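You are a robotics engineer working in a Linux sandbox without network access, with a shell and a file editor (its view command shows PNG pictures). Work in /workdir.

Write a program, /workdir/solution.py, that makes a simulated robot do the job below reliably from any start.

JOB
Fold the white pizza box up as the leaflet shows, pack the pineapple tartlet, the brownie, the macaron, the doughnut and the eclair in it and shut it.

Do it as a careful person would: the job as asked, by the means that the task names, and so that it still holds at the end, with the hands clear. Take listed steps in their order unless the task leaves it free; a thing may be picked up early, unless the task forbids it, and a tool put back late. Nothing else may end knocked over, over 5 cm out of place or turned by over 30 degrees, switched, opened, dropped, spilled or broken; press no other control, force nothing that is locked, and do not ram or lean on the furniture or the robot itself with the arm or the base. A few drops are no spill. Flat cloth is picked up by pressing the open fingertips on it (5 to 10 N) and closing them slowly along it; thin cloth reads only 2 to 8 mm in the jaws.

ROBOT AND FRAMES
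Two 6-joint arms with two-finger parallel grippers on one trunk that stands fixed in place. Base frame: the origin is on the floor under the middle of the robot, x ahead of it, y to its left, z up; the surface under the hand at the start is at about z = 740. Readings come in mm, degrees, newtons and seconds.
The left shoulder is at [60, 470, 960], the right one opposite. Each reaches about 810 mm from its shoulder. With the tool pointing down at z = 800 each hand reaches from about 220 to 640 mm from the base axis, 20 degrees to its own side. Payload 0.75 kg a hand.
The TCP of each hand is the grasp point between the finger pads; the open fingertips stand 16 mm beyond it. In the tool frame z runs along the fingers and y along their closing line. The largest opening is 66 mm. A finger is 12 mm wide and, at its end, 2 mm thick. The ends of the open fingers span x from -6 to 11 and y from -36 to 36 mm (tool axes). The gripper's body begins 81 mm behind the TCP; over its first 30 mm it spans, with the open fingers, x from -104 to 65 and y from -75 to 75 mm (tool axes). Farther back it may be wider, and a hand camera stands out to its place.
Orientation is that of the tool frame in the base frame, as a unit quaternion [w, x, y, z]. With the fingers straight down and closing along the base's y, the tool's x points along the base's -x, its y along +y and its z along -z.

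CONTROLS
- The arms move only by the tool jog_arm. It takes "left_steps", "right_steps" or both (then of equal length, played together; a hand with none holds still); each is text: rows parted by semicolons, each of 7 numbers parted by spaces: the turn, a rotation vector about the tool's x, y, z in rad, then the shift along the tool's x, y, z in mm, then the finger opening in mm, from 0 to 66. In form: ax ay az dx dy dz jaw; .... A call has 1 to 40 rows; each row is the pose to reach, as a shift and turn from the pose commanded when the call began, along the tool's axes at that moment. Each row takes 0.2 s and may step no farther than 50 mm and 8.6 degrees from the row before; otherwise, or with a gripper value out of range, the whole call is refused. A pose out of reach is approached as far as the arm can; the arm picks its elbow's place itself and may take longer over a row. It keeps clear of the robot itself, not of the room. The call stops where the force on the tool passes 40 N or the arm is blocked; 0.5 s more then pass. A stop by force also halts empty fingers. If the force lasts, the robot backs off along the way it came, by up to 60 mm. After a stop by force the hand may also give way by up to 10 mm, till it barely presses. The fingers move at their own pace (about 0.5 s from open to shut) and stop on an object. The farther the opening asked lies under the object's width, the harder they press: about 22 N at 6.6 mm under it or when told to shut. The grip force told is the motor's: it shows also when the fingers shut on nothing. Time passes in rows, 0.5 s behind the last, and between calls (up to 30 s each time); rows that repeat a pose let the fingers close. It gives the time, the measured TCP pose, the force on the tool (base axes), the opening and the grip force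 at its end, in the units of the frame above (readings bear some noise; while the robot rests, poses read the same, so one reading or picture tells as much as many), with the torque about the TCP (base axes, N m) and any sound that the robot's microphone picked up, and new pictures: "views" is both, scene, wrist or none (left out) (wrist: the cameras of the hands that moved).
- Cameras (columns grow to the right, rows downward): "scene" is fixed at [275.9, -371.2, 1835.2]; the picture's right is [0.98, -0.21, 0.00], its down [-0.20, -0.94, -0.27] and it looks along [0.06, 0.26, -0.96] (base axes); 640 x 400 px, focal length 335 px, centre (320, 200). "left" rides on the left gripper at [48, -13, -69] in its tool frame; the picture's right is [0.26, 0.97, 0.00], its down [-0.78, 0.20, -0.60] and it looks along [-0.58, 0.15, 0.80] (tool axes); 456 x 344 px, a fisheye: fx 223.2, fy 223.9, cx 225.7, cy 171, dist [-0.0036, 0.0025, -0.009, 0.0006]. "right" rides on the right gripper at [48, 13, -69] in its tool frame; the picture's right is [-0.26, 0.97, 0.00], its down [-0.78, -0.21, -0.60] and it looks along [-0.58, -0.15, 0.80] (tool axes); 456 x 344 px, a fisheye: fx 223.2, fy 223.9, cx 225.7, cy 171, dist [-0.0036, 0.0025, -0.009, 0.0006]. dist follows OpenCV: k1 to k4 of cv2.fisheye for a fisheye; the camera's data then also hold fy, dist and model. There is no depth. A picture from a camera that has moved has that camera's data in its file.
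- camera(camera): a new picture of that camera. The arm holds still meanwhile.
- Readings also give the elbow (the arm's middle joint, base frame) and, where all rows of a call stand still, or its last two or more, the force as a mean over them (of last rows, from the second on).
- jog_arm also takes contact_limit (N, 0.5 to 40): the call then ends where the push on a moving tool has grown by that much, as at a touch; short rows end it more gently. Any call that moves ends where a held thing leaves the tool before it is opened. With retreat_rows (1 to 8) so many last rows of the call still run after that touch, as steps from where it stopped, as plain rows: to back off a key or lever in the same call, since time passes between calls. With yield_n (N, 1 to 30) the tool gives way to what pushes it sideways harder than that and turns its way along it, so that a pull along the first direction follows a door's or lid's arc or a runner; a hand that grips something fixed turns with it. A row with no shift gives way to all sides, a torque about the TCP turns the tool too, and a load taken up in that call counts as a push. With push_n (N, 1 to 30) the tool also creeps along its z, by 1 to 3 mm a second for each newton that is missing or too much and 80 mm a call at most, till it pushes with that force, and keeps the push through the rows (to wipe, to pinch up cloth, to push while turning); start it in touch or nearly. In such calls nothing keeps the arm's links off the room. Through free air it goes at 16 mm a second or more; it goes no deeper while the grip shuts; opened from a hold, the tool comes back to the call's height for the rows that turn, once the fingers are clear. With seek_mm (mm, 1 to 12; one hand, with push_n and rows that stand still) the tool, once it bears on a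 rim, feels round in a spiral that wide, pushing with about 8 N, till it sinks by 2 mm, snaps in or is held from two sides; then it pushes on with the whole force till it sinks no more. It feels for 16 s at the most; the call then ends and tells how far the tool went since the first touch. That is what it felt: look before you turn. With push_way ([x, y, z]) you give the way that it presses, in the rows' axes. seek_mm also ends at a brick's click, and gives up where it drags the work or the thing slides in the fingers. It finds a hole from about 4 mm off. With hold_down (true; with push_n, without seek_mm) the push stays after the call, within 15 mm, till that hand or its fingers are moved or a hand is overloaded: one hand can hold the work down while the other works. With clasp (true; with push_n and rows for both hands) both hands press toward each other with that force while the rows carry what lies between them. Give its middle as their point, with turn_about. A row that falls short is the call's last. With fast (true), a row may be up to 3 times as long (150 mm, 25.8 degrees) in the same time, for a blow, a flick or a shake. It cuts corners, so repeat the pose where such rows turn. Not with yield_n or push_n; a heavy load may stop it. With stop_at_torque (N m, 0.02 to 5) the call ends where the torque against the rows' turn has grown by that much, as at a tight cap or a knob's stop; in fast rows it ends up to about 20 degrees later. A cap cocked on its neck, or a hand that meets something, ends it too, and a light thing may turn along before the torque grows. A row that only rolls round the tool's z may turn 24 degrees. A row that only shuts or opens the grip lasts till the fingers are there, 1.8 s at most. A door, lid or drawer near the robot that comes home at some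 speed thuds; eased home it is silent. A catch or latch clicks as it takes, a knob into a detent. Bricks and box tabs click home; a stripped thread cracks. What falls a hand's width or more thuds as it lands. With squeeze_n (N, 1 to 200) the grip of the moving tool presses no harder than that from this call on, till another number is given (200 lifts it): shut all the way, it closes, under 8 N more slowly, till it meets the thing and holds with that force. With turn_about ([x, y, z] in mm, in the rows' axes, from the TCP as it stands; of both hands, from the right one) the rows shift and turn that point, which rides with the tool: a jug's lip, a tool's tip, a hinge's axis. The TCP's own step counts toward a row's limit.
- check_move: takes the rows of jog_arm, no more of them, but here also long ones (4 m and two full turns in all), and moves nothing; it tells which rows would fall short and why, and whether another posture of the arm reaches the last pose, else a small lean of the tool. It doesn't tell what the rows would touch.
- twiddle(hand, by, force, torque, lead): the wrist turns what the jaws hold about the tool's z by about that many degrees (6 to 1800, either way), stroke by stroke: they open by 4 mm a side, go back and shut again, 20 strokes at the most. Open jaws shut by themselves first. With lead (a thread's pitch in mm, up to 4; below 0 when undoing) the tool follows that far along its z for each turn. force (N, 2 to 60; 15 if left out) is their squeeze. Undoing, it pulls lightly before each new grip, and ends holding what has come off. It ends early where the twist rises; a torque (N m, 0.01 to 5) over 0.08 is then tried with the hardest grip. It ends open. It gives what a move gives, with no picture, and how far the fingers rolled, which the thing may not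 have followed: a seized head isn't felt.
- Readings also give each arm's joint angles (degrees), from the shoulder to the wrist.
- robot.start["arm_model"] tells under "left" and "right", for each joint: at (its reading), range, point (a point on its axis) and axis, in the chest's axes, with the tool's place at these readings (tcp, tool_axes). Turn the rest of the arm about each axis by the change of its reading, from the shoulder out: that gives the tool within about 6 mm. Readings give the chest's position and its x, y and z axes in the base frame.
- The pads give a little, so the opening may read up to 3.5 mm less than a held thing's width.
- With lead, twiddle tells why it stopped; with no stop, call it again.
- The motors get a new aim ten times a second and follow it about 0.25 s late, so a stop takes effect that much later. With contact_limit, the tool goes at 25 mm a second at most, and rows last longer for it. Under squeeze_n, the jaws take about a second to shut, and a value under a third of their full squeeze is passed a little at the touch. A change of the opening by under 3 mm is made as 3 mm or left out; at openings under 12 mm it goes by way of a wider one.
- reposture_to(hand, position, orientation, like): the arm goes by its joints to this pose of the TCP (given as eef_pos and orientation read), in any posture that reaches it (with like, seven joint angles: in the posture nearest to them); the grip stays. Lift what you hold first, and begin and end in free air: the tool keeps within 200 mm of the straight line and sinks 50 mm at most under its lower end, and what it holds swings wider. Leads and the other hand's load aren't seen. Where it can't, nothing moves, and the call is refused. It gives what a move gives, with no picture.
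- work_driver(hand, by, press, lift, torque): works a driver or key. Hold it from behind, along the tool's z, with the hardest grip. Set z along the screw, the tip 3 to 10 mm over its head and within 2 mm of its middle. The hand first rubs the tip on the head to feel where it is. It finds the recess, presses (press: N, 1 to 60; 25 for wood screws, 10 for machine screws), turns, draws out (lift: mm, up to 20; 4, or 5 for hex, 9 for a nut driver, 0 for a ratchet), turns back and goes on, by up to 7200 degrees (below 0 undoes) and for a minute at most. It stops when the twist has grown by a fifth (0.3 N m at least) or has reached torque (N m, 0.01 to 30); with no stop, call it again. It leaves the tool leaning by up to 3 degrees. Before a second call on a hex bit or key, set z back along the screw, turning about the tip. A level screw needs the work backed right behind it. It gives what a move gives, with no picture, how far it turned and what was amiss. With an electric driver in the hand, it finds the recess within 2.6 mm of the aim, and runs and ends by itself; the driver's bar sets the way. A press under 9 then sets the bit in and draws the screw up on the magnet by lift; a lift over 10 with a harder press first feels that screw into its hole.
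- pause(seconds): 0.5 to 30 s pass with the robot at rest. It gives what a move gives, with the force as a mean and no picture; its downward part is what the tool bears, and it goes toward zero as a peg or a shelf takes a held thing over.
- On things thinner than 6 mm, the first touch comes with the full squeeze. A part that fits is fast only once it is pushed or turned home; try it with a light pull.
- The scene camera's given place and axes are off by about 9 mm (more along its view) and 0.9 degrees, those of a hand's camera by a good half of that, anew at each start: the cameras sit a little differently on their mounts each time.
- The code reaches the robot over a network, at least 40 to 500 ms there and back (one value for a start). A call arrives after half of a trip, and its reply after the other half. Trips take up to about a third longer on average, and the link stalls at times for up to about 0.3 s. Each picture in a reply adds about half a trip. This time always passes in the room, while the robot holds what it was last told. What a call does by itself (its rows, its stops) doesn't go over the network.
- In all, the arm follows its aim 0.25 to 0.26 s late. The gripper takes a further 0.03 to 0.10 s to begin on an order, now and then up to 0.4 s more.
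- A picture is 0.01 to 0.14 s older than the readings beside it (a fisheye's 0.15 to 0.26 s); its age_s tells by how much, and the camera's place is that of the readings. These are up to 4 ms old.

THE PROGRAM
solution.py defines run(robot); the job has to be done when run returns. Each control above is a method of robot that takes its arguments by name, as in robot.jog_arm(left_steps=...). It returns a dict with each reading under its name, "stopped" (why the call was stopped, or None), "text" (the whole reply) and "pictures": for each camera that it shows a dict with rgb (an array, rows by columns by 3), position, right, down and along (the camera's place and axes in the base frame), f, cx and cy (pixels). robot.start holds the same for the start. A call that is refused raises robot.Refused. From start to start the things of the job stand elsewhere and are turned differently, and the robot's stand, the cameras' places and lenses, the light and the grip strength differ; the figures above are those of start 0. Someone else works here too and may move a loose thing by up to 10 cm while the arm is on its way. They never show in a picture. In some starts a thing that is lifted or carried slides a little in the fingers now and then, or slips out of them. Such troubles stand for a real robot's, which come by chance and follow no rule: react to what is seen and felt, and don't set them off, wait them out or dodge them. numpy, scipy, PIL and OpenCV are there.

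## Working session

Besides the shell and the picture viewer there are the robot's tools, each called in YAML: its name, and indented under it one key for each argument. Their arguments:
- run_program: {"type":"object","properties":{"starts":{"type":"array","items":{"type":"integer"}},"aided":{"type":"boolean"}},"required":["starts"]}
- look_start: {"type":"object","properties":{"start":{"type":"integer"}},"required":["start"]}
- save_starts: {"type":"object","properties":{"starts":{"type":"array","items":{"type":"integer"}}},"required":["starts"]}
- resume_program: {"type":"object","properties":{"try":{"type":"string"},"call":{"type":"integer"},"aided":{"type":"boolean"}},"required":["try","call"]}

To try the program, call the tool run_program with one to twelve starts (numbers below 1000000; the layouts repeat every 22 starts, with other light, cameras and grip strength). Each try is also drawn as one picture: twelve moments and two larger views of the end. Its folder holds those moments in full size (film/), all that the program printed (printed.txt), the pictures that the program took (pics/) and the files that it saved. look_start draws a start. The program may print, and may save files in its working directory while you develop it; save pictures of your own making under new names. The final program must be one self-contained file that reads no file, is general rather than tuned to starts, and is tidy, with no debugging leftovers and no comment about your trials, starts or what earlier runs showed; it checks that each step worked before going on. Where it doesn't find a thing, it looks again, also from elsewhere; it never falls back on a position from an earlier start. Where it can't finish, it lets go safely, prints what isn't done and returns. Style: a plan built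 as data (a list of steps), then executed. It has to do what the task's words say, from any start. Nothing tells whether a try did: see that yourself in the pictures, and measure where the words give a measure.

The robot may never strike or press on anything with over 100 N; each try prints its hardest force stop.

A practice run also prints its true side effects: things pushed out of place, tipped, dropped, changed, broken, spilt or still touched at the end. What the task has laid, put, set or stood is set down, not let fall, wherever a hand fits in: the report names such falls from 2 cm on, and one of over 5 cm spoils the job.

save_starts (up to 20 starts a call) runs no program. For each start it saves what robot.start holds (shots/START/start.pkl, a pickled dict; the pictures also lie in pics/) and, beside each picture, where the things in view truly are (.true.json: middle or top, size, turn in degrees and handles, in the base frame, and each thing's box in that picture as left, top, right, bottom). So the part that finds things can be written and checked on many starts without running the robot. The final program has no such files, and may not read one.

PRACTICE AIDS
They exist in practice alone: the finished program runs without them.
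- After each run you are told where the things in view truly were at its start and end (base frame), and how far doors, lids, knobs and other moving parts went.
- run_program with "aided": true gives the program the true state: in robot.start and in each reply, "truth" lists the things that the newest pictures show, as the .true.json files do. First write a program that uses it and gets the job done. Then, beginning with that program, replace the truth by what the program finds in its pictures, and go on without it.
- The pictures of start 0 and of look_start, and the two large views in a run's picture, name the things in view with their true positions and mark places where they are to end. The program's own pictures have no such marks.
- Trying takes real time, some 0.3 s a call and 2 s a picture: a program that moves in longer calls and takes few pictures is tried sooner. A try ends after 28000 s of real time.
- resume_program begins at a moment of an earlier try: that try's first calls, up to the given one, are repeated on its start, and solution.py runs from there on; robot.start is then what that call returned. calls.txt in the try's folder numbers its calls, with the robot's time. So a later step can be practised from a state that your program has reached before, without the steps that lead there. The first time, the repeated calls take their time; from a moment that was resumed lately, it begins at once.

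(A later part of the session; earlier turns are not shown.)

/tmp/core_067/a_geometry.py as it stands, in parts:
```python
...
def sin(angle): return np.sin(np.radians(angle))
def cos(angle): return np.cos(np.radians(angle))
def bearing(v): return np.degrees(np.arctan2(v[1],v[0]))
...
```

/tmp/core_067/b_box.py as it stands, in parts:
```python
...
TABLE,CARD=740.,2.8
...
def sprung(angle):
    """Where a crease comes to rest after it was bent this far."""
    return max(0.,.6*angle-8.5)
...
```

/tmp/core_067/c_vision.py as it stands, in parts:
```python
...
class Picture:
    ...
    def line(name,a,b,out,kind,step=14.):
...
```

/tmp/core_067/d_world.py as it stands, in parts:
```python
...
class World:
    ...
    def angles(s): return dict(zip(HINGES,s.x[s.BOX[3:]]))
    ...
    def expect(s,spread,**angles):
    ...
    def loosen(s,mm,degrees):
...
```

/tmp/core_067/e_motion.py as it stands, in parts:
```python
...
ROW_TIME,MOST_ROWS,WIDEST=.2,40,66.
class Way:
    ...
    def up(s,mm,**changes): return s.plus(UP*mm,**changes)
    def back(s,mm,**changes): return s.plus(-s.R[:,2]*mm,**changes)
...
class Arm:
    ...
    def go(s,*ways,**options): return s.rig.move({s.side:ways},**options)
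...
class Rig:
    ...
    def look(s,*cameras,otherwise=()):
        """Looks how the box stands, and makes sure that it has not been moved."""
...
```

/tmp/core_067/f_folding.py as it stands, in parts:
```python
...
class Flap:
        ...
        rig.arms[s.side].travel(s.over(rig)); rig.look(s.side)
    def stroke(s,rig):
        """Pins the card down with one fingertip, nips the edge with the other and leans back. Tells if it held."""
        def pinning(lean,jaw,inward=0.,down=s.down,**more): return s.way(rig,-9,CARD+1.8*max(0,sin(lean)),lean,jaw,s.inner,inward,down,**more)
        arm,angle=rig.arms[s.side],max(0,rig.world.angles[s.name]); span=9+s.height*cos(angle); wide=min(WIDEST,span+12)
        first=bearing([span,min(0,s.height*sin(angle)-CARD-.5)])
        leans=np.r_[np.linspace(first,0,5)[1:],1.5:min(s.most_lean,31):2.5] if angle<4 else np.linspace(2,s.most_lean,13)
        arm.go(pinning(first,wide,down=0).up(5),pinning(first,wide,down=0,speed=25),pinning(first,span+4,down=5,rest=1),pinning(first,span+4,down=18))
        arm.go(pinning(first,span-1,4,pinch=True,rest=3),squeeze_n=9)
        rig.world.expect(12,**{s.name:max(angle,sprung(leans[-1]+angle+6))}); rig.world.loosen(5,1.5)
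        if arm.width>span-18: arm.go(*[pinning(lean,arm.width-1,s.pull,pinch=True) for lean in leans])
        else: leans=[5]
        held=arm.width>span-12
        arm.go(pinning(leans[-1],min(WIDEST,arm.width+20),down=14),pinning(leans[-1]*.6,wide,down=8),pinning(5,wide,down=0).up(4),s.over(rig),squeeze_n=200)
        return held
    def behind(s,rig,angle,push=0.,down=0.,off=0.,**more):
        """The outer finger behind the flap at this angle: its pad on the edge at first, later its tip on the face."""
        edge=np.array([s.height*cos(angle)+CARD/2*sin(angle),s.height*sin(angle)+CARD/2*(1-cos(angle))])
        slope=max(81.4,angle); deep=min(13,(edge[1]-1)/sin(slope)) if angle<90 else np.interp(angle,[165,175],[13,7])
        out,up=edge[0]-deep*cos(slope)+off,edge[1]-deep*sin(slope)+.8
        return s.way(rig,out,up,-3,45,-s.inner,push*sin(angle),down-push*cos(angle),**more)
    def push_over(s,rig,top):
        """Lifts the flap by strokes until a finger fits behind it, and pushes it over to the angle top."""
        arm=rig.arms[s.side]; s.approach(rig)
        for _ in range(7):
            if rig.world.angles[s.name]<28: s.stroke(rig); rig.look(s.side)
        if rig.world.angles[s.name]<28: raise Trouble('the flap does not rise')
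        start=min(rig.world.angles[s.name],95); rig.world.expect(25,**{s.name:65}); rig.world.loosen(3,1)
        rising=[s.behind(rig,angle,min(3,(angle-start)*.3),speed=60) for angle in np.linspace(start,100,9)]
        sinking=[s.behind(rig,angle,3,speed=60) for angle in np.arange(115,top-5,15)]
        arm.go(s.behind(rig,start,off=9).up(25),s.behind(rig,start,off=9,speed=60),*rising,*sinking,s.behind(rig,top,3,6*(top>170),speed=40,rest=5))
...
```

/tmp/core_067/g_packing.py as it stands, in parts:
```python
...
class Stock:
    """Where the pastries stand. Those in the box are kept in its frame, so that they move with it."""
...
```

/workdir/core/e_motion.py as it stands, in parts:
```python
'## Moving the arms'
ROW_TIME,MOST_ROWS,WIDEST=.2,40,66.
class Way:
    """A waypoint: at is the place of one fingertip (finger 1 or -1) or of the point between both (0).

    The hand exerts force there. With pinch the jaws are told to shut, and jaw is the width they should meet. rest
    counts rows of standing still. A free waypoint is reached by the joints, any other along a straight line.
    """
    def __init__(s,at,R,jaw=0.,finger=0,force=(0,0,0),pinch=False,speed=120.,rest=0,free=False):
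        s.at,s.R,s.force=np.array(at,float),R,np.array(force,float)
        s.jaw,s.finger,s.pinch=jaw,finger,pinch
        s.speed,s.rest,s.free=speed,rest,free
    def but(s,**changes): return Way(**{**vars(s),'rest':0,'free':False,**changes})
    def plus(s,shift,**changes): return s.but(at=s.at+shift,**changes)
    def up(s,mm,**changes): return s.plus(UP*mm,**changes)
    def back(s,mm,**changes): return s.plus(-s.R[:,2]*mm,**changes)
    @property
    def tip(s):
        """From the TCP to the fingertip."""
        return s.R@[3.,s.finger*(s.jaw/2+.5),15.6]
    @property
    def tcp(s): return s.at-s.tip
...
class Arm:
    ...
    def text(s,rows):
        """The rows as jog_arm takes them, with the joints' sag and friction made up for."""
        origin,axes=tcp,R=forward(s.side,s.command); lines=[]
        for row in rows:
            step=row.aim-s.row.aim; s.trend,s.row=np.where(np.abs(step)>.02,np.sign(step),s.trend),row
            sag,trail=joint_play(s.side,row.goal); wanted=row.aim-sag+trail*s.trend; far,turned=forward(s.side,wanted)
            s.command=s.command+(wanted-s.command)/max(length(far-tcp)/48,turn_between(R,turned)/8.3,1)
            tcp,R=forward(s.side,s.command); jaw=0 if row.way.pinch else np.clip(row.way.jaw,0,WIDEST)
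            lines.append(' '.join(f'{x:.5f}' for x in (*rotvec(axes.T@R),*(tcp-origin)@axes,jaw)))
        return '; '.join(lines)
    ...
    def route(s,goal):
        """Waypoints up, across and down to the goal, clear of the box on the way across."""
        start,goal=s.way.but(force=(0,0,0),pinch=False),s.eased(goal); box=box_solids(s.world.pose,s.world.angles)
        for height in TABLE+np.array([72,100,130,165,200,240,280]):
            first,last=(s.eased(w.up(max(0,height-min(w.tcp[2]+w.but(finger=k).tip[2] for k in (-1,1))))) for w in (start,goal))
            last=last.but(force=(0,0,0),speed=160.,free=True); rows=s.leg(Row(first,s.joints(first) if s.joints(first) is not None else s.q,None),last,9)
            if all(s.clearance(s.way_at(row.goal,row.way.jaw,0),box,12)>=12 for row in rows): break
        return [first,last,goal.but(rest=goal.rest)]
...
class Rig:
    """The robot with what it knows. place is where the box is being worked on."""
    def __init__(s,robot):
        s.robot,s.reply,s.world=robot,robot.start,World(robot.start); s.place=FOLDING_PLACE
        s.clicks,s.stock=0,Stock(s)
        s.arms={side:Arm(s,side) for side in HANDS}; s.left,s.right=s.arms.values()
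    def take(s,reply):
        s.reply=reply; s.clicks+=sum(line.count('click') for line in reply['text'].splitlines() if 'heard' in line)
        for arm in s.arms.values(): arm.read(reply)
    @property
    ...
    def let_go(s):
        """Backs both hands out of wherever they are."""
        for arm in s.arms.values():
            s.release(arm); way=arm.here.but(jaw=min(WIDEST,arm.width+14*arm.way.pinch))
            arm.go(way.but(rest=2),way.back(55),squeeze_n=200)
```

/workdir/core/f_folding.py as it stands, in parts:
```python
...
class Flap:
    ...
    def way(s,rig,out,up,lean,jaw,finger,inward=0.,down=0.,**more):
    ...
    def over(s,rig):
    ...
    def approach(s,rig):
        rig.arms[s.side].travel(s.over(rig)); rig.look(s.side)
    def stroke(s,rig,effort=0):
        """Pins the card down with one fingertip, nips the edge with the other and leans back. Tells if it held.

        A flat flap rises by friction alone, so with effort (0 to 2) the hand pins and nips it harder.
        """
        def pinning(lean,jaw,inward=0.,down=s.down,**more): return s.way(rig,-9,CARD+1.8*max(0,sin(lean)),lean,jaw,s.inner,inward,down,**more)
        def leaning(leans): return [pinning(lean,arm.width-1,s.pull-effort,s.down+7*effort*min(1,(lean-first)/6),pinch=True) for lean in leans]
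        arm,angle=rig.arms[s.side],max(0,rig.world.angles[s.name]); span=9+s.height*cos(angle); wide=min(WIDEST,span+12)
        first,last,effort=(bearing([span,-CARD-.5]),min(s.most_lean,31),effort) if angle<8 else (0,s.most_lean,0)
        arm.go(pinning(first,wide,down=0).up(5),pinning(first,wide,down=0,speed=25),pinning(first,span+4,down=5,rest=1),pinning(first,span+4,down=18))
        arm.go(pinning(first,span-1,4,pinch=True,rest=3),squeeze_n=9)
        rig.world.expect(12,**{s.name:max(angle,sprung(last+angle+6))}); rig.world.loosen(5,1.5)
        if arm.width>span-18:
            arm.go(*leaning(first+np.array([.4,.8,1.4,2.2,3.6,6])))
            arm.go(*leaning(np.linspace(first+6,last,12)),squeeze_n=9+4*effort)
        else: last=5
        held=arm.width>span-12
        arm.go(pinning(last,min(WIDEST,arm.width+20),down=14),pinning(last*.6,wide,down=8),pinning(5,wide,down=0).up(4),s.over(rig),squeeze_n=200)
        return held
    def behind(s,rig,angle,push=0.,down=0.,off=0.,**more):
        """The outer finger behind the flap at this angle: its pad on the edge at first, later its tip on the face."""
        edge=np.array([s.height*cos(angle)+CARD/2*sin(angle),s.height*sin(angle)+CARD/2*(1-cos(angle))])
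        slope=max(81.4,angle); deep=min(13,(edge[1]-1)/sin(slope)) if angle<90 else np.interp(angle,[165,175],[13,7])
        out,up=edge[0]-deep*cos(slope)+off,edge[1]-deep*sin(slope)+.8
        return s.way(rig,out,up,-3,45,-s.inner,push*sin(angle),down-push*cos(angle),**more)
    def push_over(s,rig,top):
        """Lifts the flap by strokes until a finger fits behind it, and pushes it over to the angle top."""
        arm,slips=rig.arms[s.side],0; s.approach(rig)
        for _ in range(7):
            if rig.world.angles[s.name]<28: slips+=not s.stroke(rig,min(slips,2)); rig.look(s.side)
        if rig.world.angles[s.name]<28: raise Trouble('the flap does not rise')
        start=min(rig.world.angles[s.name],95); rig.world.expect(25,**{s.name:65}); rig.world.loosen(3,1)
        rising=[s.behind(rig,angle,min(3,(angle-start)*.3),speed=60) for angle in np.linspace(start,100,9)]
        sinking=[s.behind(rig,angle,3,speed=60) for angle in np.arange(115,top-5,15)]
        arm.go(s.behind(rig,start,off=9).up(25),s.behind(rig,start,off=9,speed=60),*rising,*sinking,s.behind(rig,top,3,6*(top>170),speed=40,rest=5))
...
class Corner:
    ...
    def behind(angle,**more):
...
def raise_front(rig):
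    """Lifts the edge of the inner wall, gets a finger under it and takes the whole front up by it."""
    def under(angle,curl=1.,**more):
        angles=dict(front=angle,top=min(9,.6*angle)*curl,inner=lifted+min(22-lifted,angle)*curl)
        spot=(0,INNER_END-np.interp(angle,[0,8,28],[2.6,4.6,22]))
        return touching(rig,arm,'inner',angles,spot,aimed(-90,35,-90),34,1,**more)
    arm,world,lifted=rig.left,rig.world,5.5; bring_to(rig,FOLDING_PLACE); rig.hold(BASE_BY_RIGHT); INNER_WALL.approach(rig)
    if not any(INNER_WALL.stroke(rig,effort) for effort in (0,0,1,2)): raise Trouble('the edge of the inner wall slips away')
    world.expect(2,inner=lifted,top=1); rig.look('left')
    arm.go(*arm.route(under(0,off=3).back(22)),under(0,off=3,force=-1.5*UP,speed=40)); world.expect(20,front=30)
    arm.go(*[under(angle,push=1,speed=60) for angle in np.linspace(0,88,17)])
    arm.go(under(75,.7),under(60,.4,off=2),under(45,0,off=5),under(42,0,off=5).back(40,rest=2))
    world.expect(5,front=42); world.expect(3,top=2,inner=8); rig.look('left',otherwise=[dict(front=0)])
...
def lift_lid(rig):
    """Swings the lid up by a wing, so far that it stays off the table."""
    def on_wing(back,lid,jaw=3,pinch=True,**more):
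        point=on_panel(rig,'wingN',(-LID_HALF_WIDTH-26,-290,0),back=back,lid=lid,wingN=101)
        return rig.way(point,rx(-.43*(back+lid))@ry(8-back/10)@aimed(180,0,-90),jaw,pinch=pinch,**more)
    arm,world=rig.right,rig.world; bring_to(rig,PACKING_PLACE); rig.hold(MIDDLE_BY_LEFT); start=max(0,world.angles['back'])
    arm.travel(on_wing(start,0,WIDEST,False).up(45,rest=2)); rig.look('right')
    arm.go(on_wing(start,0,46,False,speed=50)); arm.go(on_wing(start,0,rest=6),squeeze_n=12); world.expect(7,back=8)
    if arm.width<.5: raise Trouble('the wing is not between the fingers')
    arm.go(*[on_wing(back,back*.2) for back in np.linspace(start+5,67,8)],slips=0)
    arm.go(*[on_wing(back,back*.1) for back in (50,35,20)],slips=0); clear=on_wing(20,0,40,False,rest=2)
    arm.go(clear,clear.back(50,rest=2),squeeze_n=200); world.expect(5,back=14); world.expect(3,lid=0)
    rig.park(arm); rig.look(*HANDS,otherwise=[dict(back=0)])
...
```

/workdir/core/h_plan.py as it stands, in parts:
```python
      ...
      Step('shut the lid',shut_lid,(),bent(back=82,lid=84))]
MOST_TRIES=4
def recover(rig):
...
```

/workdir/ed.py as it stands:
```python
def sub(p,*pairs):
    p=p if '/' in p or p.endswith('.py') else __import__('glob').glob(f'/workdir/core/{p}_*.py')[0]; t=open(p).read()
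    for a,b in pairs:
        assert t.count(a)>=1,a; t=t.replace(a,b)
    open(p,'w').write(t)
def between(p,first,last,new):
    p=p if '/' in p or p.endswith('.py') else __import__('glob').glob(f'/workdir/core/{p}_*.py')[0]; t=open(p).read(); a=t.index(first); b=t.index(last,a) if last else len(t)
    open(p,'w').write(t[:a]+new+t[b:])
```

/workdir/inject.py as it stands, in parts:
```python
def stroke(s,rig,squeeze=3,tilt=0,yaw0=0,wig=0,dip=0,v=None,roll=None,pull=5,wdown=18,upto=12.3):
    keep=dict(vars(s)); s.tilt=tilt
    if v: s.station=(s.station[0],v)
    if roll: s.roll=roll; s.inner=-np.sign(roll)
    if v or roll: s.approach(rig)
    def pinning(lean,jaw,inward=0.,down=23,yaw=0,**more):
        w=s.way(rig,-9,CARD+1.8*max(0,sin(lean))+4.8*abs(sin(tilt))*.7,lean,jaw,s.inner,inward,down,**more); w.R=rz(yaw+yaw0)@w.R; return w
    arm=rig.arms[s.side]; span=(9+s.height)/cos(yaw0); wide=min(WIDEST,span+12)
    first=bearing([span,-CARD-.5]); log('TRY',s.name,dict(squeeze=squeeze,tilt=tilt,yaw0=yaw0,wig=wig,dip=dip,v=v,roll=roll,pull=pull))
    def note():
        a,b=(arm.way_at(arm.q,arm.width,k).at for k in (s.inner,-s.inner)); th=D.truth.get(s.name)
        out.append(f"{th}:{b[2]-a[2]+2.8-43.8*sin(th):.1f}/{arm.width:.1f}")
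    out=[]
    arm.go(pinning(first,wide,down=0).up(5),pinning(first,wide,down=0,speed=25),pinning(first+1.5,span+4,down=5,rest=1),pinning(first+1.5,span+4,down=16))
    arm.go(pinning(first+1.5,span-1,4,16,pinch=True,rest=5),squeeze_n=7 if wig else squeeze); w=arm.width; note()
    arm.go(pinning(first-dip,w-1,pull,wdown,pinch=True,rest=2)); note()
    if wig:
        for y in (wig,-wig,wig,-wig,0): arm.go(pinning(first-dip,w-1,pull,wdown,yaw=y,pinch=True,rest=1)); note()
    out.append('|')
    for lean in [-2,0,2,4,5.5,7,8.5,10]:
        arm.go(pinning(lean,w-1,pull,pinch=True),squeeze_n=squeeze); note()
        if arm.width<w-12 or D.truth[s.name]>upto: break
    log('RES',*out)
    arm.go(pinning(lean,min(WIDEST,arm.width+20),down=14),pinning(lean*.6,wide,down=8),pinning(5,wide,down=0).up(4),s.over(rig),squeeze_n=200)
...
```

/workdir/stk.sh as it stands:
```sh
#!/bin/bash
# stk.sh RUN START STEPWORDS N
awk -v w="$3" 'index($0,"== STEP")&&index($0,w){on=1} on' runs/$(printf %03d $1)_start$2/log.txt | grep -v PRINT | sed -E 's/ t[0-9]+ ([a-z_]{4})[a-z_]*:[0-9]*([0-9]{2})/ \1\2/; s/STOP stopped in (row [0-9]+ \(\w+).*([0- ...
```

```bash
cd /workdir; python - <<'E'
from ed import *
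sub('e',("The hand exerts force there. With pinch the jaws are told to shut, and jaw is the width they should meet. rest\n    counts rows of standing still. A free waypoint is reached by the joints, any other along a straight line.",
 "The hand exerts force there. The jaws are expected to stand at jaw, and are told to close further by pinch. rest\n    counts rows of standing still. A free waypoint is reached by the joints, any other along a straight line."),
 ("pinch=False,speed=120.","pinch=0,speed=120."),
 ("ROW_TIME,MOST_ROWS,WIDEST=.2,40,66.","ROW_TIME,MOST_ROWS=.2,40\nWIDEST=SHUT=66."),
 ("jaw=0 if row.way.pinch else np.clip(row.way.jaw,0,WIDEST)","jaw=np.clip(row.way.jaw-row.way.pinch,0,WIDEST)"),
 ("force=(0,0,0),pinch=False),s.eased","force=(0,0,0),pinch=0),s.eased"),
 ("arm.width+14*arm.way.pinch","arm.width+min(14,arm.way.pinch)"),
 ("s.clicks,s.stock=0,Stock(s)","s.clicks,s.slips,s.stock=0,Counter(),Stock(s)"),
 ('"""The robot with what it knows. place is where the box is being worked on."""','"""The robot with what it knows. place is where the box is being worked on; slips counts them for each flap."""'))
sub('g',("pinch=True","pinch=SHUT"),("pinch=False","pinch=0"))
between('f',"    def stroke(s,rig,effort=0):","    def behind(s,rig,angle",'''    def stroke(s,rig):
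        """Pins the card down with one fingertip, nips the edge with the other and leans back. Tells if it held.

        A flat flap rises by friction alone, so after each slip the hand pins and nips it harder.
        """
        def pinning(lean,jaw,inward=0.,down=s.down,**more): return s.way(rig,-9,CARD+1.8*max(0,sin(lean)),lean,jaw,s.inner,inward,down,**more)
        def leaning(leans):
            jaw=np.clip(arm.width-1,span-10,span)
            return [pinning(lean,jaw,s.pull,s.down+6*effort*min(1,(lean-first)/6),pinch=jaw-slack) for lean in leans]
        arm,angle=rig.arms[s.side],max(0,rig.world.angles[s.name]); span=9+s.height*cos(angle); wide,slack=min(WIDEST,span+12),span-21
        first,last,effort=(bearing([span,-CARD-.5]),min(s.most_lean,31),min(3,rig.slips[s.name])) if angle<8 else (0,s.most_lean,0)
        arm.go(pinning(first,wide,down=0).up(5),pinning(first,wide,down=0,speed=25),pinning(first,span+4,down=5,rest=1),pinning(first,span+4,down=18))
        arm.go(pinning(first,span-1,4,pinch=20,rest=4),squeeze_n=9); rig.slips[s.name]+=1
        rig.world.expect(12,**{s.name:max(angle,sprung(last+angle+6))}); rig.world.loosen(5,1.5)
        if arm.width>span-18:
            arm.go(*leaning(first+np.array([.4,.8,1.4,2.2,3.6,6])))
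            arm.go(*leaning(np.linspace(first+6,last,12)),squeeze_n=9+4*effort)
        else: last=5
        held=arm.width>span-14; rig.slips[s.name]-=held
        arm.go(pinning(last,min(WIDEST,arm.width+20),down=14),pinning(last*.6,wide,down=8),pinning(5,wide,down=0).up(4),s.over(rig),squeeze_n=200)
        return held
''')
sub('f',("arm,slips=rig.arms[s.side],0; s.approach(rig)","arm=rig.arms[s.side]; s.approach(rig)"),
 ("slips+=not s.stroke(rig,min(slips,2)); rig.look(s.side)","s.stroke(rig); rig.look(s.side)"),
 ("INNER_WALL.stroke(rig,effort) for effort in (0,0,1,2)","INNER_WALL.stroke(rig) for _ in range(4)"),
 ("pinch=True","pinch=SHUT"),("WIDEST,False)","WIDEST,0)"),("46,False,","46,0,"),("40,False,","40,0,"))
sub('h',("MOST_TRIES=4","MOST_TRIES=5"))
E
grep -n "False\|True" core/f_folding.py | cut -c1-160; : > inject.py; python build.py dev resume=068_start26:212 stop=lip
```

```text
10:        if ways: rig.move({side:[way.but(free=True,rest=2)] for side,way in ways.items()})
235:def behind_lid(rig,back,lid,near=False,**more):
239:def push_lid(rig,path,near=False):
2001 lines; long: []
```

resume_program:
  try: "068_start26"
  call: 212
  aided: true

```text
start 26: the program ran to its end; ended at 597 s after 35 calls; force stops 0; side effects: sweets box back is still touched; picture: runs/077_start26/film.png
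truly, at the start (base frame, mm): white pizza box middle [383.0, -135.0, 741.0], turned 151.0 degrees; pineapple tartlet middle [483.0, 260.0, 756.0], turned 17.0 degrees; white pizza box inside top [382.0, -137.0, 743.0], turned 151.0 degrees; brownie middle [386.0, 230.0, 755.0], turned 29.0 degrees; macaron middle [465.0, 339.0, 756.0], turned 17.0 degrees; doughnut middle [434.0, 412.0, 754.0], turned 17.0 degrees; eclair middle [351.0, 348.0, 755.0], turned 25.0 degrees; white pizza box right front ear middle [336.0, 42.0, 741.0], turned to 0.0 degrees (shut 90.0, open 0.0); white pizza box front wall middle [447.0, -20.0, 741.0], turned to -0.0 degrees (shut 90.0, open 0.0); white pizza box right side middle [272.0, -73.0, 741.0], turned to 0.0 degrees (shut 90.0, open 0.0); white pizza box wall top middle [461.0, 5.0, 741.0], turned to -0.0 degrees (shut 90.0, open 0.0); white pizza box inner wall middle [475.0, 30.0, 741.0], turned to 0.0 degrees (shut 90.0, open 0.0); baking tray middle [413.0, 320.0, 746.0], turned 17.0 degrees; white pizza box left front ear middle [558.0, -82.0, 741.0], turned to -0.0 degrees (shut 90.0, open 0.0); white pizza box left side middle [494.0, -197.0, 741.0], turned to 0.0 degrees (shut 90.0, open 0.0); white pizza box right back ear middle [208.0, -189.0, 741.0], turned to 0.0 degrees (shut 90.0, open 0.0)
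truly, at the end (base frame, mm): white pizza box middle [428.0, 8.0, 741.0], turned 171.0 degrees; pineapple tartlet middle [483.0, 260.0, 756.0], turned 17.0 degrees; white pizza box inside top [428.0, 6.0, 743.0], turned 171.0 degrees; brownie middle [386.0, 230.0, 755.0], turned 29.0 degrees; macaron middle [465.0, 339.0, 756.0], turned 17.0 degrees; doughnut middle [434.0, 412.0, 754.0], turned 17.0 degrees; eclair middle [351.0, 348.0, 755.0], turned 25.0 degrees; white pizza box back wall middle [407.0, -123.0, 741.0], turned to 0.1 degrees (shut 90.0, open 0.0); white pizza box right back ear middle [340.0, -83.0, 766.0], turned to 89.0 degrees (shut 90.0, open 0.0); white pizza box left back ear middle [484.0, -105.0, 767.0], turned to 91.2 degrees (shut 90.0, open 0.0); white pizza box left lid wing middle [481.0, -267.0, 762.0], turned to 93.4 degrees (shut 90.0, open 0.0); white pizza box lid middle [387.0, -248.0, 741.0], turned to -0.0 degrees (shut 90.0, open 0.0); white pizza box right side middle [328.0, 24.0, 767.0], turned to 91.3 degrees (shut 90.0, open 0.0); white pizza box left side middle [528.0, -8.0, 767.0], turned to 89.7 degrees (shut 90.0, open 0.0); white pizza box lid flap middle [368.0, -369.0, 742.0], turned to 0.2 degrees (shut 90.0, open 0.0); white pizza box right lid wing middle [292.0, -236.0, 762.0], turned to 94.3 degrees (shut 90.0, open 0.0)
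truly, parts that move: white pizza box right front ear turns from 90 (shut) to 0 (open) degrees: 0 at the start, 0 to 0 on the way, 0 at the end; white pizza box front wall turns from 90 (shut) to 0 (open) degrees: -0 at the start, -0 to -0 on the way, -0 at the end; white pizza box right side turns from 90 (shut) to 0 (open) degrees: 0 at the start, 0 to 91.4 on the way, 91.3 at the end; white pizza box wall top turns from 90 (shut) to 0 (open) degrees: -0 at the start, -0 to -0 on the way, -0 at the end; white pizza box inner wall turns from 90 (shut) to 0 (open) degrees: 0 at the start, 0 to 98.3 on the way, 98.3 at the end; white pizza box left front ear turns from 90 (shut) to 0 (open) degrees: -0 at the start, -0 to -0 on the way, -0 at the end; white pizza box left side turns from 90 (shut) to 0 (open) degrees: 0 at the start, 0 to 89.8 on the way, 89.7 at the end; white pizza box right back ear turns from 90 (shut) to 0 (open) degrees: 0 at the start, 0 to 89.1 on the way, 89 at the end
end t596 cpu3 13 steps
```

```bash
cd /workdir; ./stk.sh 77 26 "far wing" 45 | cut -c1-120
```

```text
== STEP fold the far wing of the lid at call 212
#213 appr44 |r 91,-294,26 off 2,1,-2 w63/66 F 3,2,3
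  see 214 r 64 0.69 m40 [414.4  13.2   0.9] err [ 0.4 -1.8 -0.1] 0.2s
#215 stro66 |r 88,-294,1 off 0,1,-2 w56/57 F 8,2,17
#216 stro68 |r 90,-295,1 off 2,0,-2 w50/52 F 13,3,23
#217 stro73 |r 85,-297,2 off -3,-2,-1 w50/49 F 21,6,8 P415,14,0 wingF=7
#218 stro74 |r 84,-296,2 off -4,-1,-2 w31/48 F 2,2,12 wingF=0
#219 stro79 |r 90,-294,29 off 1,1,1 w65/66 F -15,-5,2 P416,14,0
  see 220 r 63 0.72 m42 [415.9  11.9  -0.5] err [-0.1 -2.1 -0.5] 0.1s
#221 stro66 |r 88,-295,1 off 0,0,-1 w56/57 F 3,1,21
#222 stro68 |r 89,-296,1 off 1,-1,-2 w51/52 F 9,1,23
#223 stro73 |r 87,-297,1 off -1,-2,-1 w50/50 F 20,5,12 P416,13,-1 wingF=7
#224 stro74 |r 84,-296,2 off -4,-1,-2 w31/49 F 6,5,12 P417,13,-1 wingF=0
#225 stro79 |r 89,-295,28 off 0,0,0 w65/66 F -14,-5,2
  see 226 r 65 0.73 m43 [416.7  10.9  -1.7] err [-0.3 -2.1 -0.7] 0.1s
#227 stro66 |r 88,-295,2 off 0,0,-1 w57/57 F 11,4,19
#228 stro68 |r 89,-295,1 off 1,0,-2 w51/52 F 11,2,24
#229 stro73 |r 86,-296,1 off -2,-1,-1 w51/50 F 21,5,15 P418,12,-2 wingF=7
#230 stro74 |r 85,-296,2 off -3,-1,-2 w30/50 F 10,5,14 P419,12,-3 wingF=3
#231 stro79 |r 89,-296,28 off 0,-1,0 w65/66 F -14,-5,2
  see 232 r 65 0.71 m40 [418.7   9.8  -3.1] err [-0.3 -2.2 -0.1] 0.1s
#233 stro66 |r 88,-296,2 off 0,-1,-1 w56/57 F 6,2,21
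#234 stro68 |r 90,-296,1 off 2,-1,-2 w50/52 F 14,3,23
#235 stro73 |r 86,-297,1 off -2,-2,-1 w49/49 F 23,5,21 P420,11,-4 wingF=10
#236 stro74 |r 87,-301,2 off -1,-6,-1 w40/48 F 21,5,15 P422,10,-5 wingF=37
#237 stro79 |r 89,-295,28 off 0,0,1 w66/66 F -14,-4,1 wingF=13
  see 238 r 72 0.73 m45 [422.3   9.6  -5.8] err [ 0.3 -0.4 -0.8] 0.1s
#239 stro66 |r 89,-296,1 off 1,-1,-1 w55/56 F 9,2,19
#240 stro68 |r 89,-296,1 off 1,-1,-1 w50/51 F 18,3,26
#241 stro73 |r 86,-297,2 off -2,-2,-1 w50/49 F 20,4,8 P424,10,-6 wingF=20
#242 stro74 |r 87,-298,2 off -1,-3,-2 w41/49 F 13,2,16 P425,9,-7 wingF=62
#243 stro79 |r 89,-296,34 off 0,-1,0 w64/66 F -13,-4,0 wingF=27
  see 244 r 62 0.68 m36 [424.7   7.   -7.4] err [-0.3 -2.  -0.4] 0.3s
#245 push08 |r 64,-296,6 off 4,-1,0 w46/45 F 11,2,12 P428,8,-9 wingF=172
#246 fold47 |r 103,-296,76 off 0,-1,3 w45/45 F 0,0,-7 wingF=93
  see 247 r 51 0.62 m22 [428.9   6.   -9.5] err [ 0.9 -2.  -0.5] 0.2s
```

```bash
cd /workdir
python build.py dev
```

```text
2001 lines; long: []
```

run_program:
  starts: [25,26,28,32,33,34,35,36,37,38,39,40]
  aided: true

```text
start 25: the program ran to its end; ended at 794 s after 367 calls; force stops 0; side effects: none; picture: runs/078_start25/film.png
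truly, at the start (base frame, mm): white pizza box middle [420.0, -80.0, 741.0], turned -164.0 degrees; pineapple tartlet middle [509.0, 272.0, 756.0], turned 10.0 degrees; white pizza box inside top [421.0, -81.0, 743.0], turned -164.0 degrees; brownie middle [408.0, 254.0, 755.0], turned 22.0 degrees; macaron middle [500.0, 353.0, 756.0], turned 10.0 degrees; doughnut middle [478.0, 429.0, 754.0], turned 10.0 degrees; eclair middle [388.0, 375.0, 755.0], turned 18.0 degrees; white pizza box right front ear middle [262.0, 13.0, 741.0], turned to -0.0 degrees (shut 90.0, open 0.0); white pizza box front wall middle [384.0, 47.0, 741.0], turned to -0.0 degrees (shut 90.0, open 0.0); white pizza box wall top middle [376.0, 75.0, 741.0], turned to -0.0 degrees (shut 90.0, open 0.0); white pizza box inner wall middle [368.0, 102.0, 741.0], turned to 0.0 degrees (shut 90.0, open 0.0); white pizza box right side middle [298.0, -115.0, 741.0], turned to 0.0 degrees (shut 90.0, open 0.0); baking tray middle [445.0, 340.0, 746.0], turned 10.0 degrees; white pizza box left front ear middle [506.0, 82.0, 741.0], turned to -0.0 degrees (shut 90.0, open 0.0); white pizza box right back ear middle [334.0, -241.0, 741.0], turned to 0.0 degrees (shut 90.0, open 0.0); white pizza box left side middle [543.0, -45.0, 741.0], turned to 0.0 degrees (shut 90.0, open 0.0)
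truly, at the end (base frame, mm): white pizza box inside top [421.0, 6.0, 743.0], turned 176.0 degrees; white pizza box wall top middle [428.0, 111.0, 793.0], turned to 84.8 degrees (shut 90.0, open 0.0); white pizza box front wall middle [428.0, 115.0, 767.0], turned to 89.5 degrees (shut 90.0, open 0.0); white pizza box inner wall middle [428.0, 108.0, 768.0], turned to 94.4 degrees (shut 90.0, open 0.0); baking tray middle [445.0, 340.0, 746.0], turned 10.0 degrees; white pizza box back wall middle [414.0, -98.0, 767.0], turned to 89.8 degrees (shut 90.0, open 0.0); white pizza box lid middle [421.0, 3.0, 789.0], turned to 92.1 degrees (shut 90.0, open 0.0); white pizza box right lid wing middle [326.0, 12.0, 769.0], turned to 94.1 degrees (shut 90.0, open 0.0); white pizza box right side middle [320.0, 15.0, 767.0], turned to 91.1 degrees (shut 90.0, open 0.0); white pizza box left side middle [522.0, 1.0, 767.0], turned to 90.4 degrees (shut 90.0, open 0.0); leaflet middle [723.0, 223.0, 873.0], turned -97.0 degrees
truly, parts that move: white pizza box right front ear turns from 90 (shut) to 0 (open) degrees: -0 at the start, -66.3 to 171.2 on the way, 89.6 at the end; white pizza box front wall turns from 90 (shut) to 0 (open) degrees: -0 at the start, -0.2 to 90.5 on the way, 89.5 at the end; white pizza box wall top turns from 90 (shut) to 0 (open) degrees: -0 at the start, -0 to 97.4 on the way, 84.8 at the end; white pizza box inner wall turns from 90 (shut) to 0 (open) degrees: 0 at the start, 0 to 98.8 on the way, 94.4 at the end; white pizza box right side turns from 90 (shut) to 0 (open) degrees: 0 at the start, 0 to 157.3 on the way, 91.1 at the end; white pizza box left front ear turns from 90 (shut) to 0 (open) degrees: -0 at the start, -73.7 to 170.6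 on the way, 89.6 at the end; white pizza box right back ear turns from 90 (shut) to 0 (open) degrees: 0 at the start, -66.2 to 170.1 on the way, 89.6 at the end; white pizza box left side turns from 90 (shut) to 0 (open) degrees: 0 at the start, 0 to 159.7 on the way, 90.4 at the end
#277 Trouble with "pack the brownie": the brownie is not to be gripped
#367 The box is folded, packed and shut.
end t794 cpu31 25 steps

start 26: the program ran to its end; ended at 885 s after 386 calls; force stops 0; side effects: none; picture: runs/078_start26/film.png
truly, at the start (base frame, mm): white pizza box middle [383.0, -135.0, 741.0], turned 151.0 degrees; pineapple tartlet middle [483.0, 260.0, 756.0], turned 17.0 degrees; white pizza box inside top [382.0, -137.0, 743.0], turned 151.0 degrees; brownie middle [386.0, 230.0, 755.0], turned 29.0 degrees; macaron middle [465.0, 339.0, 756.0], turned 17.0 degrees; doughnut middle [434.0, 412.0, 754.0], turned 17.0 degrees; eclair middle [351.0, 348.0, 755.0], turned 25.0 degrees; white pizza box right front ear middle [336.0, 42.0, 741.0], turned to 0.0 degrees (shut 90.0, open 0.0); white pizza box front wall middle [447.0, -20.0, 741.0], turned to -0.0 degrees (shut 90.0, open 0.0); white pizza box right side middle [272.0, -73.0, 741.0], turned to 0.0 degrees (shut 90.0, open 0.0); white pizza box wall top middle [461.0, 5.0, 741.0], turned to -0.0 degrees (shut 90.0, open 0.0); white pizza box inner wall middle [475.0, 30.0, 741.0], turned to 0.0 degrees (shut 90.0, open 0.0); baking tray middle [413.0, 320.0, 746.0], turned 17.0 degrees; white pizza box left front ear middle [558.0, -82.0, 741.0], turned to -0.0 degrees (shut 90.0, open 0.0); white pizza box left side middle [494.0, -197.0, 741.0], turned to 0.0 degrees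 (shut 90.0, open 0.0); white pizza box right back ear middle [208.0, -189.0, 741.0], turned to 0.0 degrees (shut 90.0, open 0.0)
truly, at the end (base frame, mm): white pizza box inside top [415.0, 11.0, 743.0], turned -180.0 degrees; white pizza box wall top middle [415.0, 116.0, 793.0], turned to 87.0 degrees (shut 90.0, open 0.0); white pizza box front wall middle [415.0, 120.0, 767.0], turned to 89.5 degrees (shut 90.0, open 0.0); white pizza box inner wall middle [415.0, 112.0, 768.0], turned to 92.2 degrees (shut 90.0, open 0.0); baking tray middle [413.0, 320.0, 746.0], turned 17.0 degrees; white pizza box back wall middle [415.0, -94.0, 767.0], turned to 89.6 degrees (shut 90.0, open 0.0); white pizza box lid middle [415.0, 7.0, 789.0], turned to 92.3 degrees (shut 90.0, open 0.0); white pizza box right side middle [314.0, 13.0, 767.0], turned to 91.3 degrees (shut 90.0, open 0.0); white pizza box left side middle [516.0, 13.0, 767.0], turned to 91.2 degrees (shut 90.0, open 0.0); leaflet middle [737.0, 129.0, 873.0], turned -88.0 degrees
truly, parts that move: white pizza box right front ear turns from 90 (shut) to 0 (open) degrees: 0 at the start, -74.7 to 170.7 on the way, 89.6 at the end; white pizza box front wall turns from 90 (shut) to 0 (open) degrees: -0 at the start, -0.2 to 90.5 on the way, 89.5 at the end; white pizza box right side turns from 90 (shut) to 0 (open) degrees: 0 at the start, 0 to 159.9 on the way, 91.3 at the end; white pizza box wall top turns from 90 (shut) to 0 (open) degrees: -0 at the start, -0 to 97.6 on the way, 87 at the end; white pizza box inner wall turns from 90 (shut) to 0 (open) degrees: 0 at the start, 0 to 99.6 on the way, 92.2 at the end; white pizza box left front ear turns from 90 (shut) to 0 (open) degrees: -0 at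 the start, -76.8 to 169.5 on the way, 89.6 at the end; white pizza box left side turns from 90 (shut) to 0 (open) degrees: 0 at the start, 0 to 160.6 on the way, 91.2 at the end; white pizza box right back ear turns from 90 (shut) to 0 (open) degrees: 0 at the start, -74.6 to 169.1 on the way, 89.6 at the end
#386 The box is folded, packed and shut.
end t884 cpu25 25 steps

start 28: the program ran to its end; ended at 903 s after 328 calls; force stops 0; side effects: none; picture: runs/078_start28/film.png
truly, at the start (base frame, mm): white pizza box middle [371.0, -109.0, 741.0], turned -177.0 degrees; pineapple tartlet middle [319.0, 292.0, 756.0], turned -105.0 degrees; white pizza box inside top [371.0, -110.0, 743.0], turned -177.0 degrees; brownie middle [346.0, 390.0, 755.0], turned -93.0 degrees; macaron middle [395.0, 264.0, 756.0], turned -105.0 degrees; doughnut middle [473.0, 251.0, 754.0], turned -105.0 degrees; eclair middle [464.0, 355.0, 755.0], turned -97.0 degrees; white pizza box right front ear middle [237.0, 17.0, 741.0], turned to -0.0 degrees (shut 90.0, open 0.0); white pizza box front wall middle [364.0, 24.0, 741.0], turned to -0.0 degrees (shut 90.0, open 0.0); white pizza box wall top middle [362.0, 52.0, 741.0], turned to -0.0 degrees (shut 90.0, open 0.0); white pizza box inner wall middle [361.0, 81.0, 741.0], turned to 0.0 degrees (shut 90.0, open 0.0); white pizza box right side middle [244.0, -115.0, 741.0], turned to 0.0 degrees (shut 90.0, open 0.0); white pizza box left front ear middle [491.0, 31.0, 741.0], turned to -0.0 degrees (shut 90.0, open 0.0); baking tray middle [407.0, 319.0, 746.0], turned -105.0 degrees; white pizza box left side middle [498.0, -102.0, 741.0], turned to 0.0 degrees (shut 90.0, open 0.0); white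 pizza box right back ear middle [251.0, -247.0, 741.0], turned to 0.0 degrees (shut 90.0, open 0.0)
truly, at the end (base frame, mm): white pizza box inside top [416.0, 10.0, 743.0], turned 180.0 degrees; white pizza box wall top middle [416.0, 116.0, 793.0], turned to 84.5 degrees (shut 90.0, open 0.0); white pizza box front wall middle [416.0, 119.0, 767.0], turned to 89.5 degrees (shut 90.0, open 0.0); white pizza box inner wall middle [416.0, 112.0, 768.0], turned to 94.7 degrees (shut 90.0, open 0.0); baking tray middle [407.0, 319.0, 746.0], turned -105.0 degrees; white pizza box back wall middle [415.0, -95.0, 767.0], turned to 90.1 degrees (shut 90.0, open 0.0); white pizza box lid middle [416.0, 7.0, 789.0], turned to 91.7 degrees (shut 90.0, open 0.0); white pizza box right side middle [315.0, 12.0, 767.0], turned to 91.2 degrees (shut 90.0, open 0.0); white pizza box left side middle [517.0, 12.0, 767.0], turned to 90.2 degrees (shut 90.0, open 0.0); leaflet middle [733.0, 136.0, 873.0], turned -95.0 degrees
truly, parts that move: white pizza box right front ear turns from 90 (shut) to 0 (open) degrees: -0 at the start, -73.4 to 171.2 on the way, 89.6 at the end; white pizza box front wall turns from 90 (shut) to 0 (open) degrees: -0 at the start, -0.2 to 89.9 on the way, 89.5 at the end; white pizza box wall top turns from 90 (shut) to 0 (open) degrees: -0 at the start, -0 to 97.6 on the way, 84.5 at the end; white pizza box inner wall turns from 90 (shut) to 0 (open) degrees: 0 at the start, 0 to 99.2 on the way, 94.7 at the end; white pizza box right side turns from 90 (shut) to 0 (open) degrees: 0 at the start, 0 to 159.5 on the way, 91.2 at the end; white pizza box left front ear turns from 90 (shut) to 0 (open) degrees: -0 at the start, -77.4 to 168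 on the way, 89.6 at the end; white pizza box left side turns from 90 (shut) to 0 (open) degrees: 0 at the start, 0 to 160.8 on the way, 90.2 at the end; white pizza box right back ear turns from 90 (shut) to 0 (open) degrees: 0 at the start, -73.3 to 171.4 on the way, 92.3 at the end
#328 The box is folded, packed and shut.
end t901 cpu24 25 steps

start 32: the program ran to its end; ended at 848 s after 354 calls; force stops 0; side effects: none; picture: runs/078_start32/film.png
truly, at the start (base frame, mm): white pizza box middle [426.0, -47.0, 741.0], turned 176.0 degrees; pineapple tartlet middle [353.0, 271.0, 756.0], turned -76.0 degrees; white pizza box inside top [426.0, -49.0, 743.0], turned 176.0 degrees; brownie middle [329.0, 370.0, 755.0], turned -64.0 degrees; macaron middle [433.0, 284.0, 756.0], turned -76.0 degrees; doughnut middle [508.0, 310.0, 754.0], turned -76.0 degrees; eclair middle [449.0, 397.0, 755.0], turned -68.0 degrees; white pizza box right side middle [299.0, -37.0, 741.0], turned to 0.0 degrees (shut 90.0, open 0.0); baking tray middle [417.0, 338.0, 746.0], turned -76.0 degrees; white pizza box right front ear middle [310.0, 95.0, 741.0], turned to -0.0 degrees (shut 90.0, open 0.0); white pizza box right back ear middle [289.0, -169.0, 741.0], turned to 0.0 degrees (shut 90.0, open 0.0); white pizza box front wall middle [436.0, 85.0, 741.0], turned to -0.0 degrees (shut 90.0, open 0.0); white pizza box wall top middle [439.0, 113.0, 741.0], turned to -0.0 degrees (shut 90.0, open 0.0); white pizza box back wall middle [416.0, -179.0, 741.0], turned to -0.0 degrees (shut 90.0, open 0.0); white pizza box inner wall middle [441.0, 142.0, 741.0], turned to 0.0 degrees (shut 90.0, open 0.0); white pizza box left side middle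 [553.0, -57.0, 741.0], turned to 0.0 degrees (shut 90.0, open 0.0)
truly, at the end (base frame, mm): white pizza box inside top [414.0, 4.0, 743.0], turned 180.0 degrees; white pizza box wall top middle [414.0, 109.0, 793.0], turned to 83.8 degrees (shut 90.0, open 0.0); white pizza box front wall middle [414.0, 112.0, 767.0], turned to 89.5 degrees (shut 90.0, open 0.0); white pizza box inner wall middle [414.0, 105.0, 768.0], turned to 95.4 degrees (shut 90.0, open 0.0); baking tray middle [417.0, 338.0, 746.0], turned -76.0 degrees; white pizza box back wall middle [413.0, -102.0, 767.0], turned to 89.0 degrees (shut 90.0, open 0.0); white pizza box lid middle [414.0, -1.0, 789.0], turned to 92.8 degrees (shut 90.0, open 0.0); white pizza box right side middle [313.0, 6.0, 767.0], turned to 91.3 degrees (shut 90.0, open 0.0); white pizza box left side middle [515.0, 5.0, 767.0], turned to 90.1 degrees (shut 90.0, open 0.0); leaflet middle [708.0, 260.0, 873.0], turned -86.0 degrees
truly, parts that move: white pizza box right side turns from 90 (shut) to 0 (open) degrees: 0 at the start, 0 to 160.3 on the way, 91.3 at the end; white pizza box right front ear turns from 90 (shut) to 0 (open) degrees: -0 at the start, -75.9 to 172 on the way, 89.6 at the end; white pizza box right back ear turns from 90 (shut) to 0 (open) degrees: 0 at the start, -75.9 to 170.4 on the way, 89.6 at the end; white pizza box front wall turns from 90 (shut) to 0 (open) degrees: -0 at the start, -0.2 to 90.5 on the way, 89.5 at the end; white pizza box wall top turns from 90 (shut) to 0 (open) degrees: -0 at the start, -0 to 97.8 on the way, 83.8 at the end; white pizza box back wall turns from 90 (shut) to 0 (open) degrees: -0 at the start, -0 to 90.5 on the way, 89 at the end; white pizza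 box inner wall turns from 90 (shut) to 0 (open) degrees: 0 at the start, 0 to 99.7 on the way, 95.4 at the end; white pizza box left side turns from 90 (shut) to 0 (open) degrees: 0 at the start, 0 to 158.6 on the way, 90.1 at the end
#80 Trouble with "fold up the near side wall": the wall springs back too far
#354 The box is folded, packed and shut.
end t848 cpu23 25 steps

start 33: the program ran to its end; ended at 785 s after 321 calls; force stops 0; side effects: none; picture: runs/078_start33/film.png
truly, at the start (base frame, mm): white pizza box middle [420.0, -24.0, 741.0], turned -175.0 degrees; pineapple tartlet middle [354.0, 276.0, 756.0], turned -95.0 degrees; white pizza box inside top [420.0, -26.0, 743.0], turned -175.0 degrees; brownie middle [363.0, 378.0, 755.0], turned -83.0 degrees; macaron middle [434.0, 263.0, 756.0], turned -95.0 degrees; doughnut middle [513.0, 264.0, 754.0], turned -95.0 degrees; eclair middle [485.0, 365.0, 755.0], turned -87.0 degrees; baking tray middle [436.0, 319.0, 746.0], turned -95.0 degrees; white pizza box right side middle [293.0, -35.0, 741.0], turned to 0.0 degrees (shut 90.0, open 0.0); white pizza box right front ear middle [282.0, 97.0, 741.0], turned to -0.0 degrees (shut 90.0, open 0.0); white pizza box inner wall middle [403.0, 165.0, 741.0], turned to 0.0 degrees (shut 90.0, open 0.0); white pizza box right back ear middle [304.0, -166.0, 741.0], turned to 0.0 degrees (shut 90.0, open 0.0); white pizza box front wall middle [408.0, 108.0, 741.0], turned to -0.0 degrees (shut 90.0, open 0.0); white pizza box wall top middle [406.0, 137.0, 741.0], turned to -0.0 degrees (shut 90.0, open 0.0); white pizza box back wall middle [431.0, -156.0, 741.0], turned to -0.0 degrees (shut 90.0, open 0.0); leaflet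 middle [707.0, 218.0, 873.0], turned -88.0 degrees
truly, at the end (base frame, mm): white pizza box wall top middle [411.0, 119.0, 793.0], turned to 82.0 degrees (shut 90.0, open 0.0); white pizza box front wall middle [411.0, 122.0, 767.0], turned to 89.5 degrees (shut 90.0, open 0.0); white pizza box inner wall middle [411.0, 115.0, 768.0], turned to 97.1 degrees (shut 90.0, open 0.0); baking tray middle [436.0, 319.0, 746.0], turned -95.0 degrees; white pizza box back wall middle [410.0, -91.0, 767.0], turned to 90.1 degrees (shut 90.0, open 0.0); white pizza box lid middle [411.0, 11.0, 789.0], turned to 91.7 degrees (shut 90.0, open 0.0); white pizza box right lid wing middle [315.0, 14.0, 769.0], turned to 94.5 degrees (shut 90.0, open 0.0); white pizza box right side middle [310.0, 16.0, 767.0], turned to 90.9 degrees (shut 90.0, open 0.0); white pizza box left side middle [512.0, 15.0, 767.0], turned to 91.1 degrees (shut 90.0, open 0.0); leaflet middle [707.0, 218.0, 873.0], turned -88.0 degrees
truly, parts that move: white pizza box right side turns from 90 (shut) to 0 (open) degrees: 0 at the start, 0 to 160.2 on the way, 90.9 at the end; white pizza box right front ear turns from 90 (shut) to 0 (open) degrees: -0 at the start, -75.6 to 172 on the way, 89.6 at the end; white pizza box inner wall turns from 90 (shut) to 0 (open) degrees: 0 at the start, 0 to 99.3 on the way, 97.1 at the end; white pizza box right back ear turns from 90 (shut) to 0 (open) degrees: 0 at the start, -75.6 to 171.3 on the way, 90 at the end; white pizza box front wall turns from 90 (shut) to 0 (open) degrees: -0 at the start, -0.2 to 89.8 on the way, 89.5 at the end; white pizza box wall top turns from 90 (shut) to 0 (open) degrees: -0 at the start, -0 to 97.1 on the way, 82 at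 the end; white pizza box back wall turns from 90 (shut) to 0 (open) degrees: -0 at the start, -0 to 90.5 on the way, 90.1 at the end; white pizza box right lid wing turns from 90 (shut) to 0 (open) degrees: 0 at the start, 0 to 172 on the way, 94.5 at the end
#321 The box is folded, packed and shut.
end t784 cpu23 25 steps

start 34: the program ran to its end; ended at 786 s after 341 calls; force stops 0; side effects: none; picture: runs/078_start34/film.png
truly, at the start (base frame, mm): white pizza box middle [364.0, -58.0, 741.0], turned -167.0 degrees; pineapple tartlet middle [326.0, 397.0, 756.0], turned -166.0 degrees; white pizza box inside top [364.0, -60.0, 743.0], turned -167.0 degrees; brownie middle [425.0, 421.0, 755.0], turned -154.0 degrees; macaron middle [339.0, 317.0, 756.0], turned -166.0 degrees; doughnut middle [366.0, 242.0, 754.0], turned -166.0 degrees; eclair middle [452.0, 301.0, 755.0], turned -158.0 degrees; white pizza box front wall middle [334.0, 71.0, 741.0], turned to -0.0 degrees (shut 90.0, open 0.0); white pizza box right front ear middle [211.0, 42.0, 741.0], turned to -0.0 degrees (shut 90.0, open 0.0); white pizza box wall top middle [328.0, 99.0, 741.0], turned to -0.0 degrees (shut 90.0, open 0.0); white pizza box inner wall middle [322.0, 126.0, 741.0], turned to 0.0 degrees (shut 90.0, open 0.0); white pizza box right side middle [240.0, -87.0, 741.0], turned to 0.0 degrees (shut 90.0, open 0.0); white pizza box left front ear middle [458.0, 99.0, 741.0], turned to -0.0 degrees (shut 90.0, open 0.0); white pizza box left side middle [488.0, -30.0, 741.0], turned to 0.0 degrees (shut 90.0, open 0.0); white pizza box back wall middle [394.0, -187.0, 741.0], turned to -0.0 degrees (shut 90.0, open 0.0); white pizza box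 right back ear middle [270.0, -215.0, 741.0], turned to 0.0 degrees (shut 90.0, open 0.0)
truly, at the end (base frame, mm): white pizza box inside top [412.0, 13.0, 743.0], turned -180.0 degrees; white pizza box wall top middle [412.0, 119.0, 793.0], turned to 81.5 degrees (shut 90.0, open 0.0); white pizza box front wall middle [412.0, 122.0, 767.0], turned to 89.5 degrees (shut 90.0, open 0.0); white pizza box inner wall middle [412.0, 115.0, 768.0], turned to 97.6 degrees (shut 90.0, open 0.0); baking tray middle [393.0, 333.0, 746.0], turned -166.0 degrees; white pizza box back wall middle [413.0, -92.0, 767.0], turned to 88.7 degrees (shut 90.0, open 0.0); white pizza box lid middle [412.0, 9.0, 789.0], turned to 93.2 degrees (shut 90.0, open 0.0); white pizza box right side middle [311.0, 15.0, 767.0], turned to 91.3 degrees (shut 90.0, open 0.0); white pizza box right lid wing middle [317.0, 12.0, 769.0], turned to 94.5 degrees (shut 90.0, open 0.0); white pizza box left side middle [513.0, 15.0, 767.0], turned to 91.1 degrees (shut 90.0, open 0.0); leaflet middle [726.0, 159.0, 873.0], turned -76.0 degrees
truly, parts that move: white pizza box front wall turns from 90 (shut) to 0 (open) degrees: -0 at the start, -0.2 to 89.9 on the way, 89.5 at the end; white pizza box right front ear turns from 90 (shut) to 0 (open) degrees: -0 at the start, -75.9 to 170.7 on the way, 89.6 at the end; white pizza box wall top turns from 90 (shut) to 0 (open) degrees: -0 at the start, -0 to 96.6 on the way, 81.5 at the end; white pizza box inner wall turns from 90 (shut) to 0 (open) degrees: 0 at the start, 0 to 100 on the way, 97.6 at the end; white pizza box right side turns from 90 (shut) to 0 (open) degrees: 0 at the start, 0 to 160.3 on the way, 91.3 at the end; white pizza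 box left front ear turns from 90 (shut) to 0 (open) degrees: -0 at the start, -71.5 to 172 on the way, 89.6 at the end; white pizza box left side turns from 90 (shut) to 0 (open) degrees: 0 at the start, 0 to 159 on the way, 91.1 at the end; white pizza box back wall turns from 90 (shut) to 0 (open) degrees: -0 at the start, -0.1 to 90.5 on the way, 88.7 at the end
#341 The box is folded, packed and shut.
end t786 cpu23 25 steps

start 35: the program ran to its end; ended at 956 s after 413 calls; force stops 1, the hardest at 40 N; side effects: none; picture: runs/078_start35/film.png
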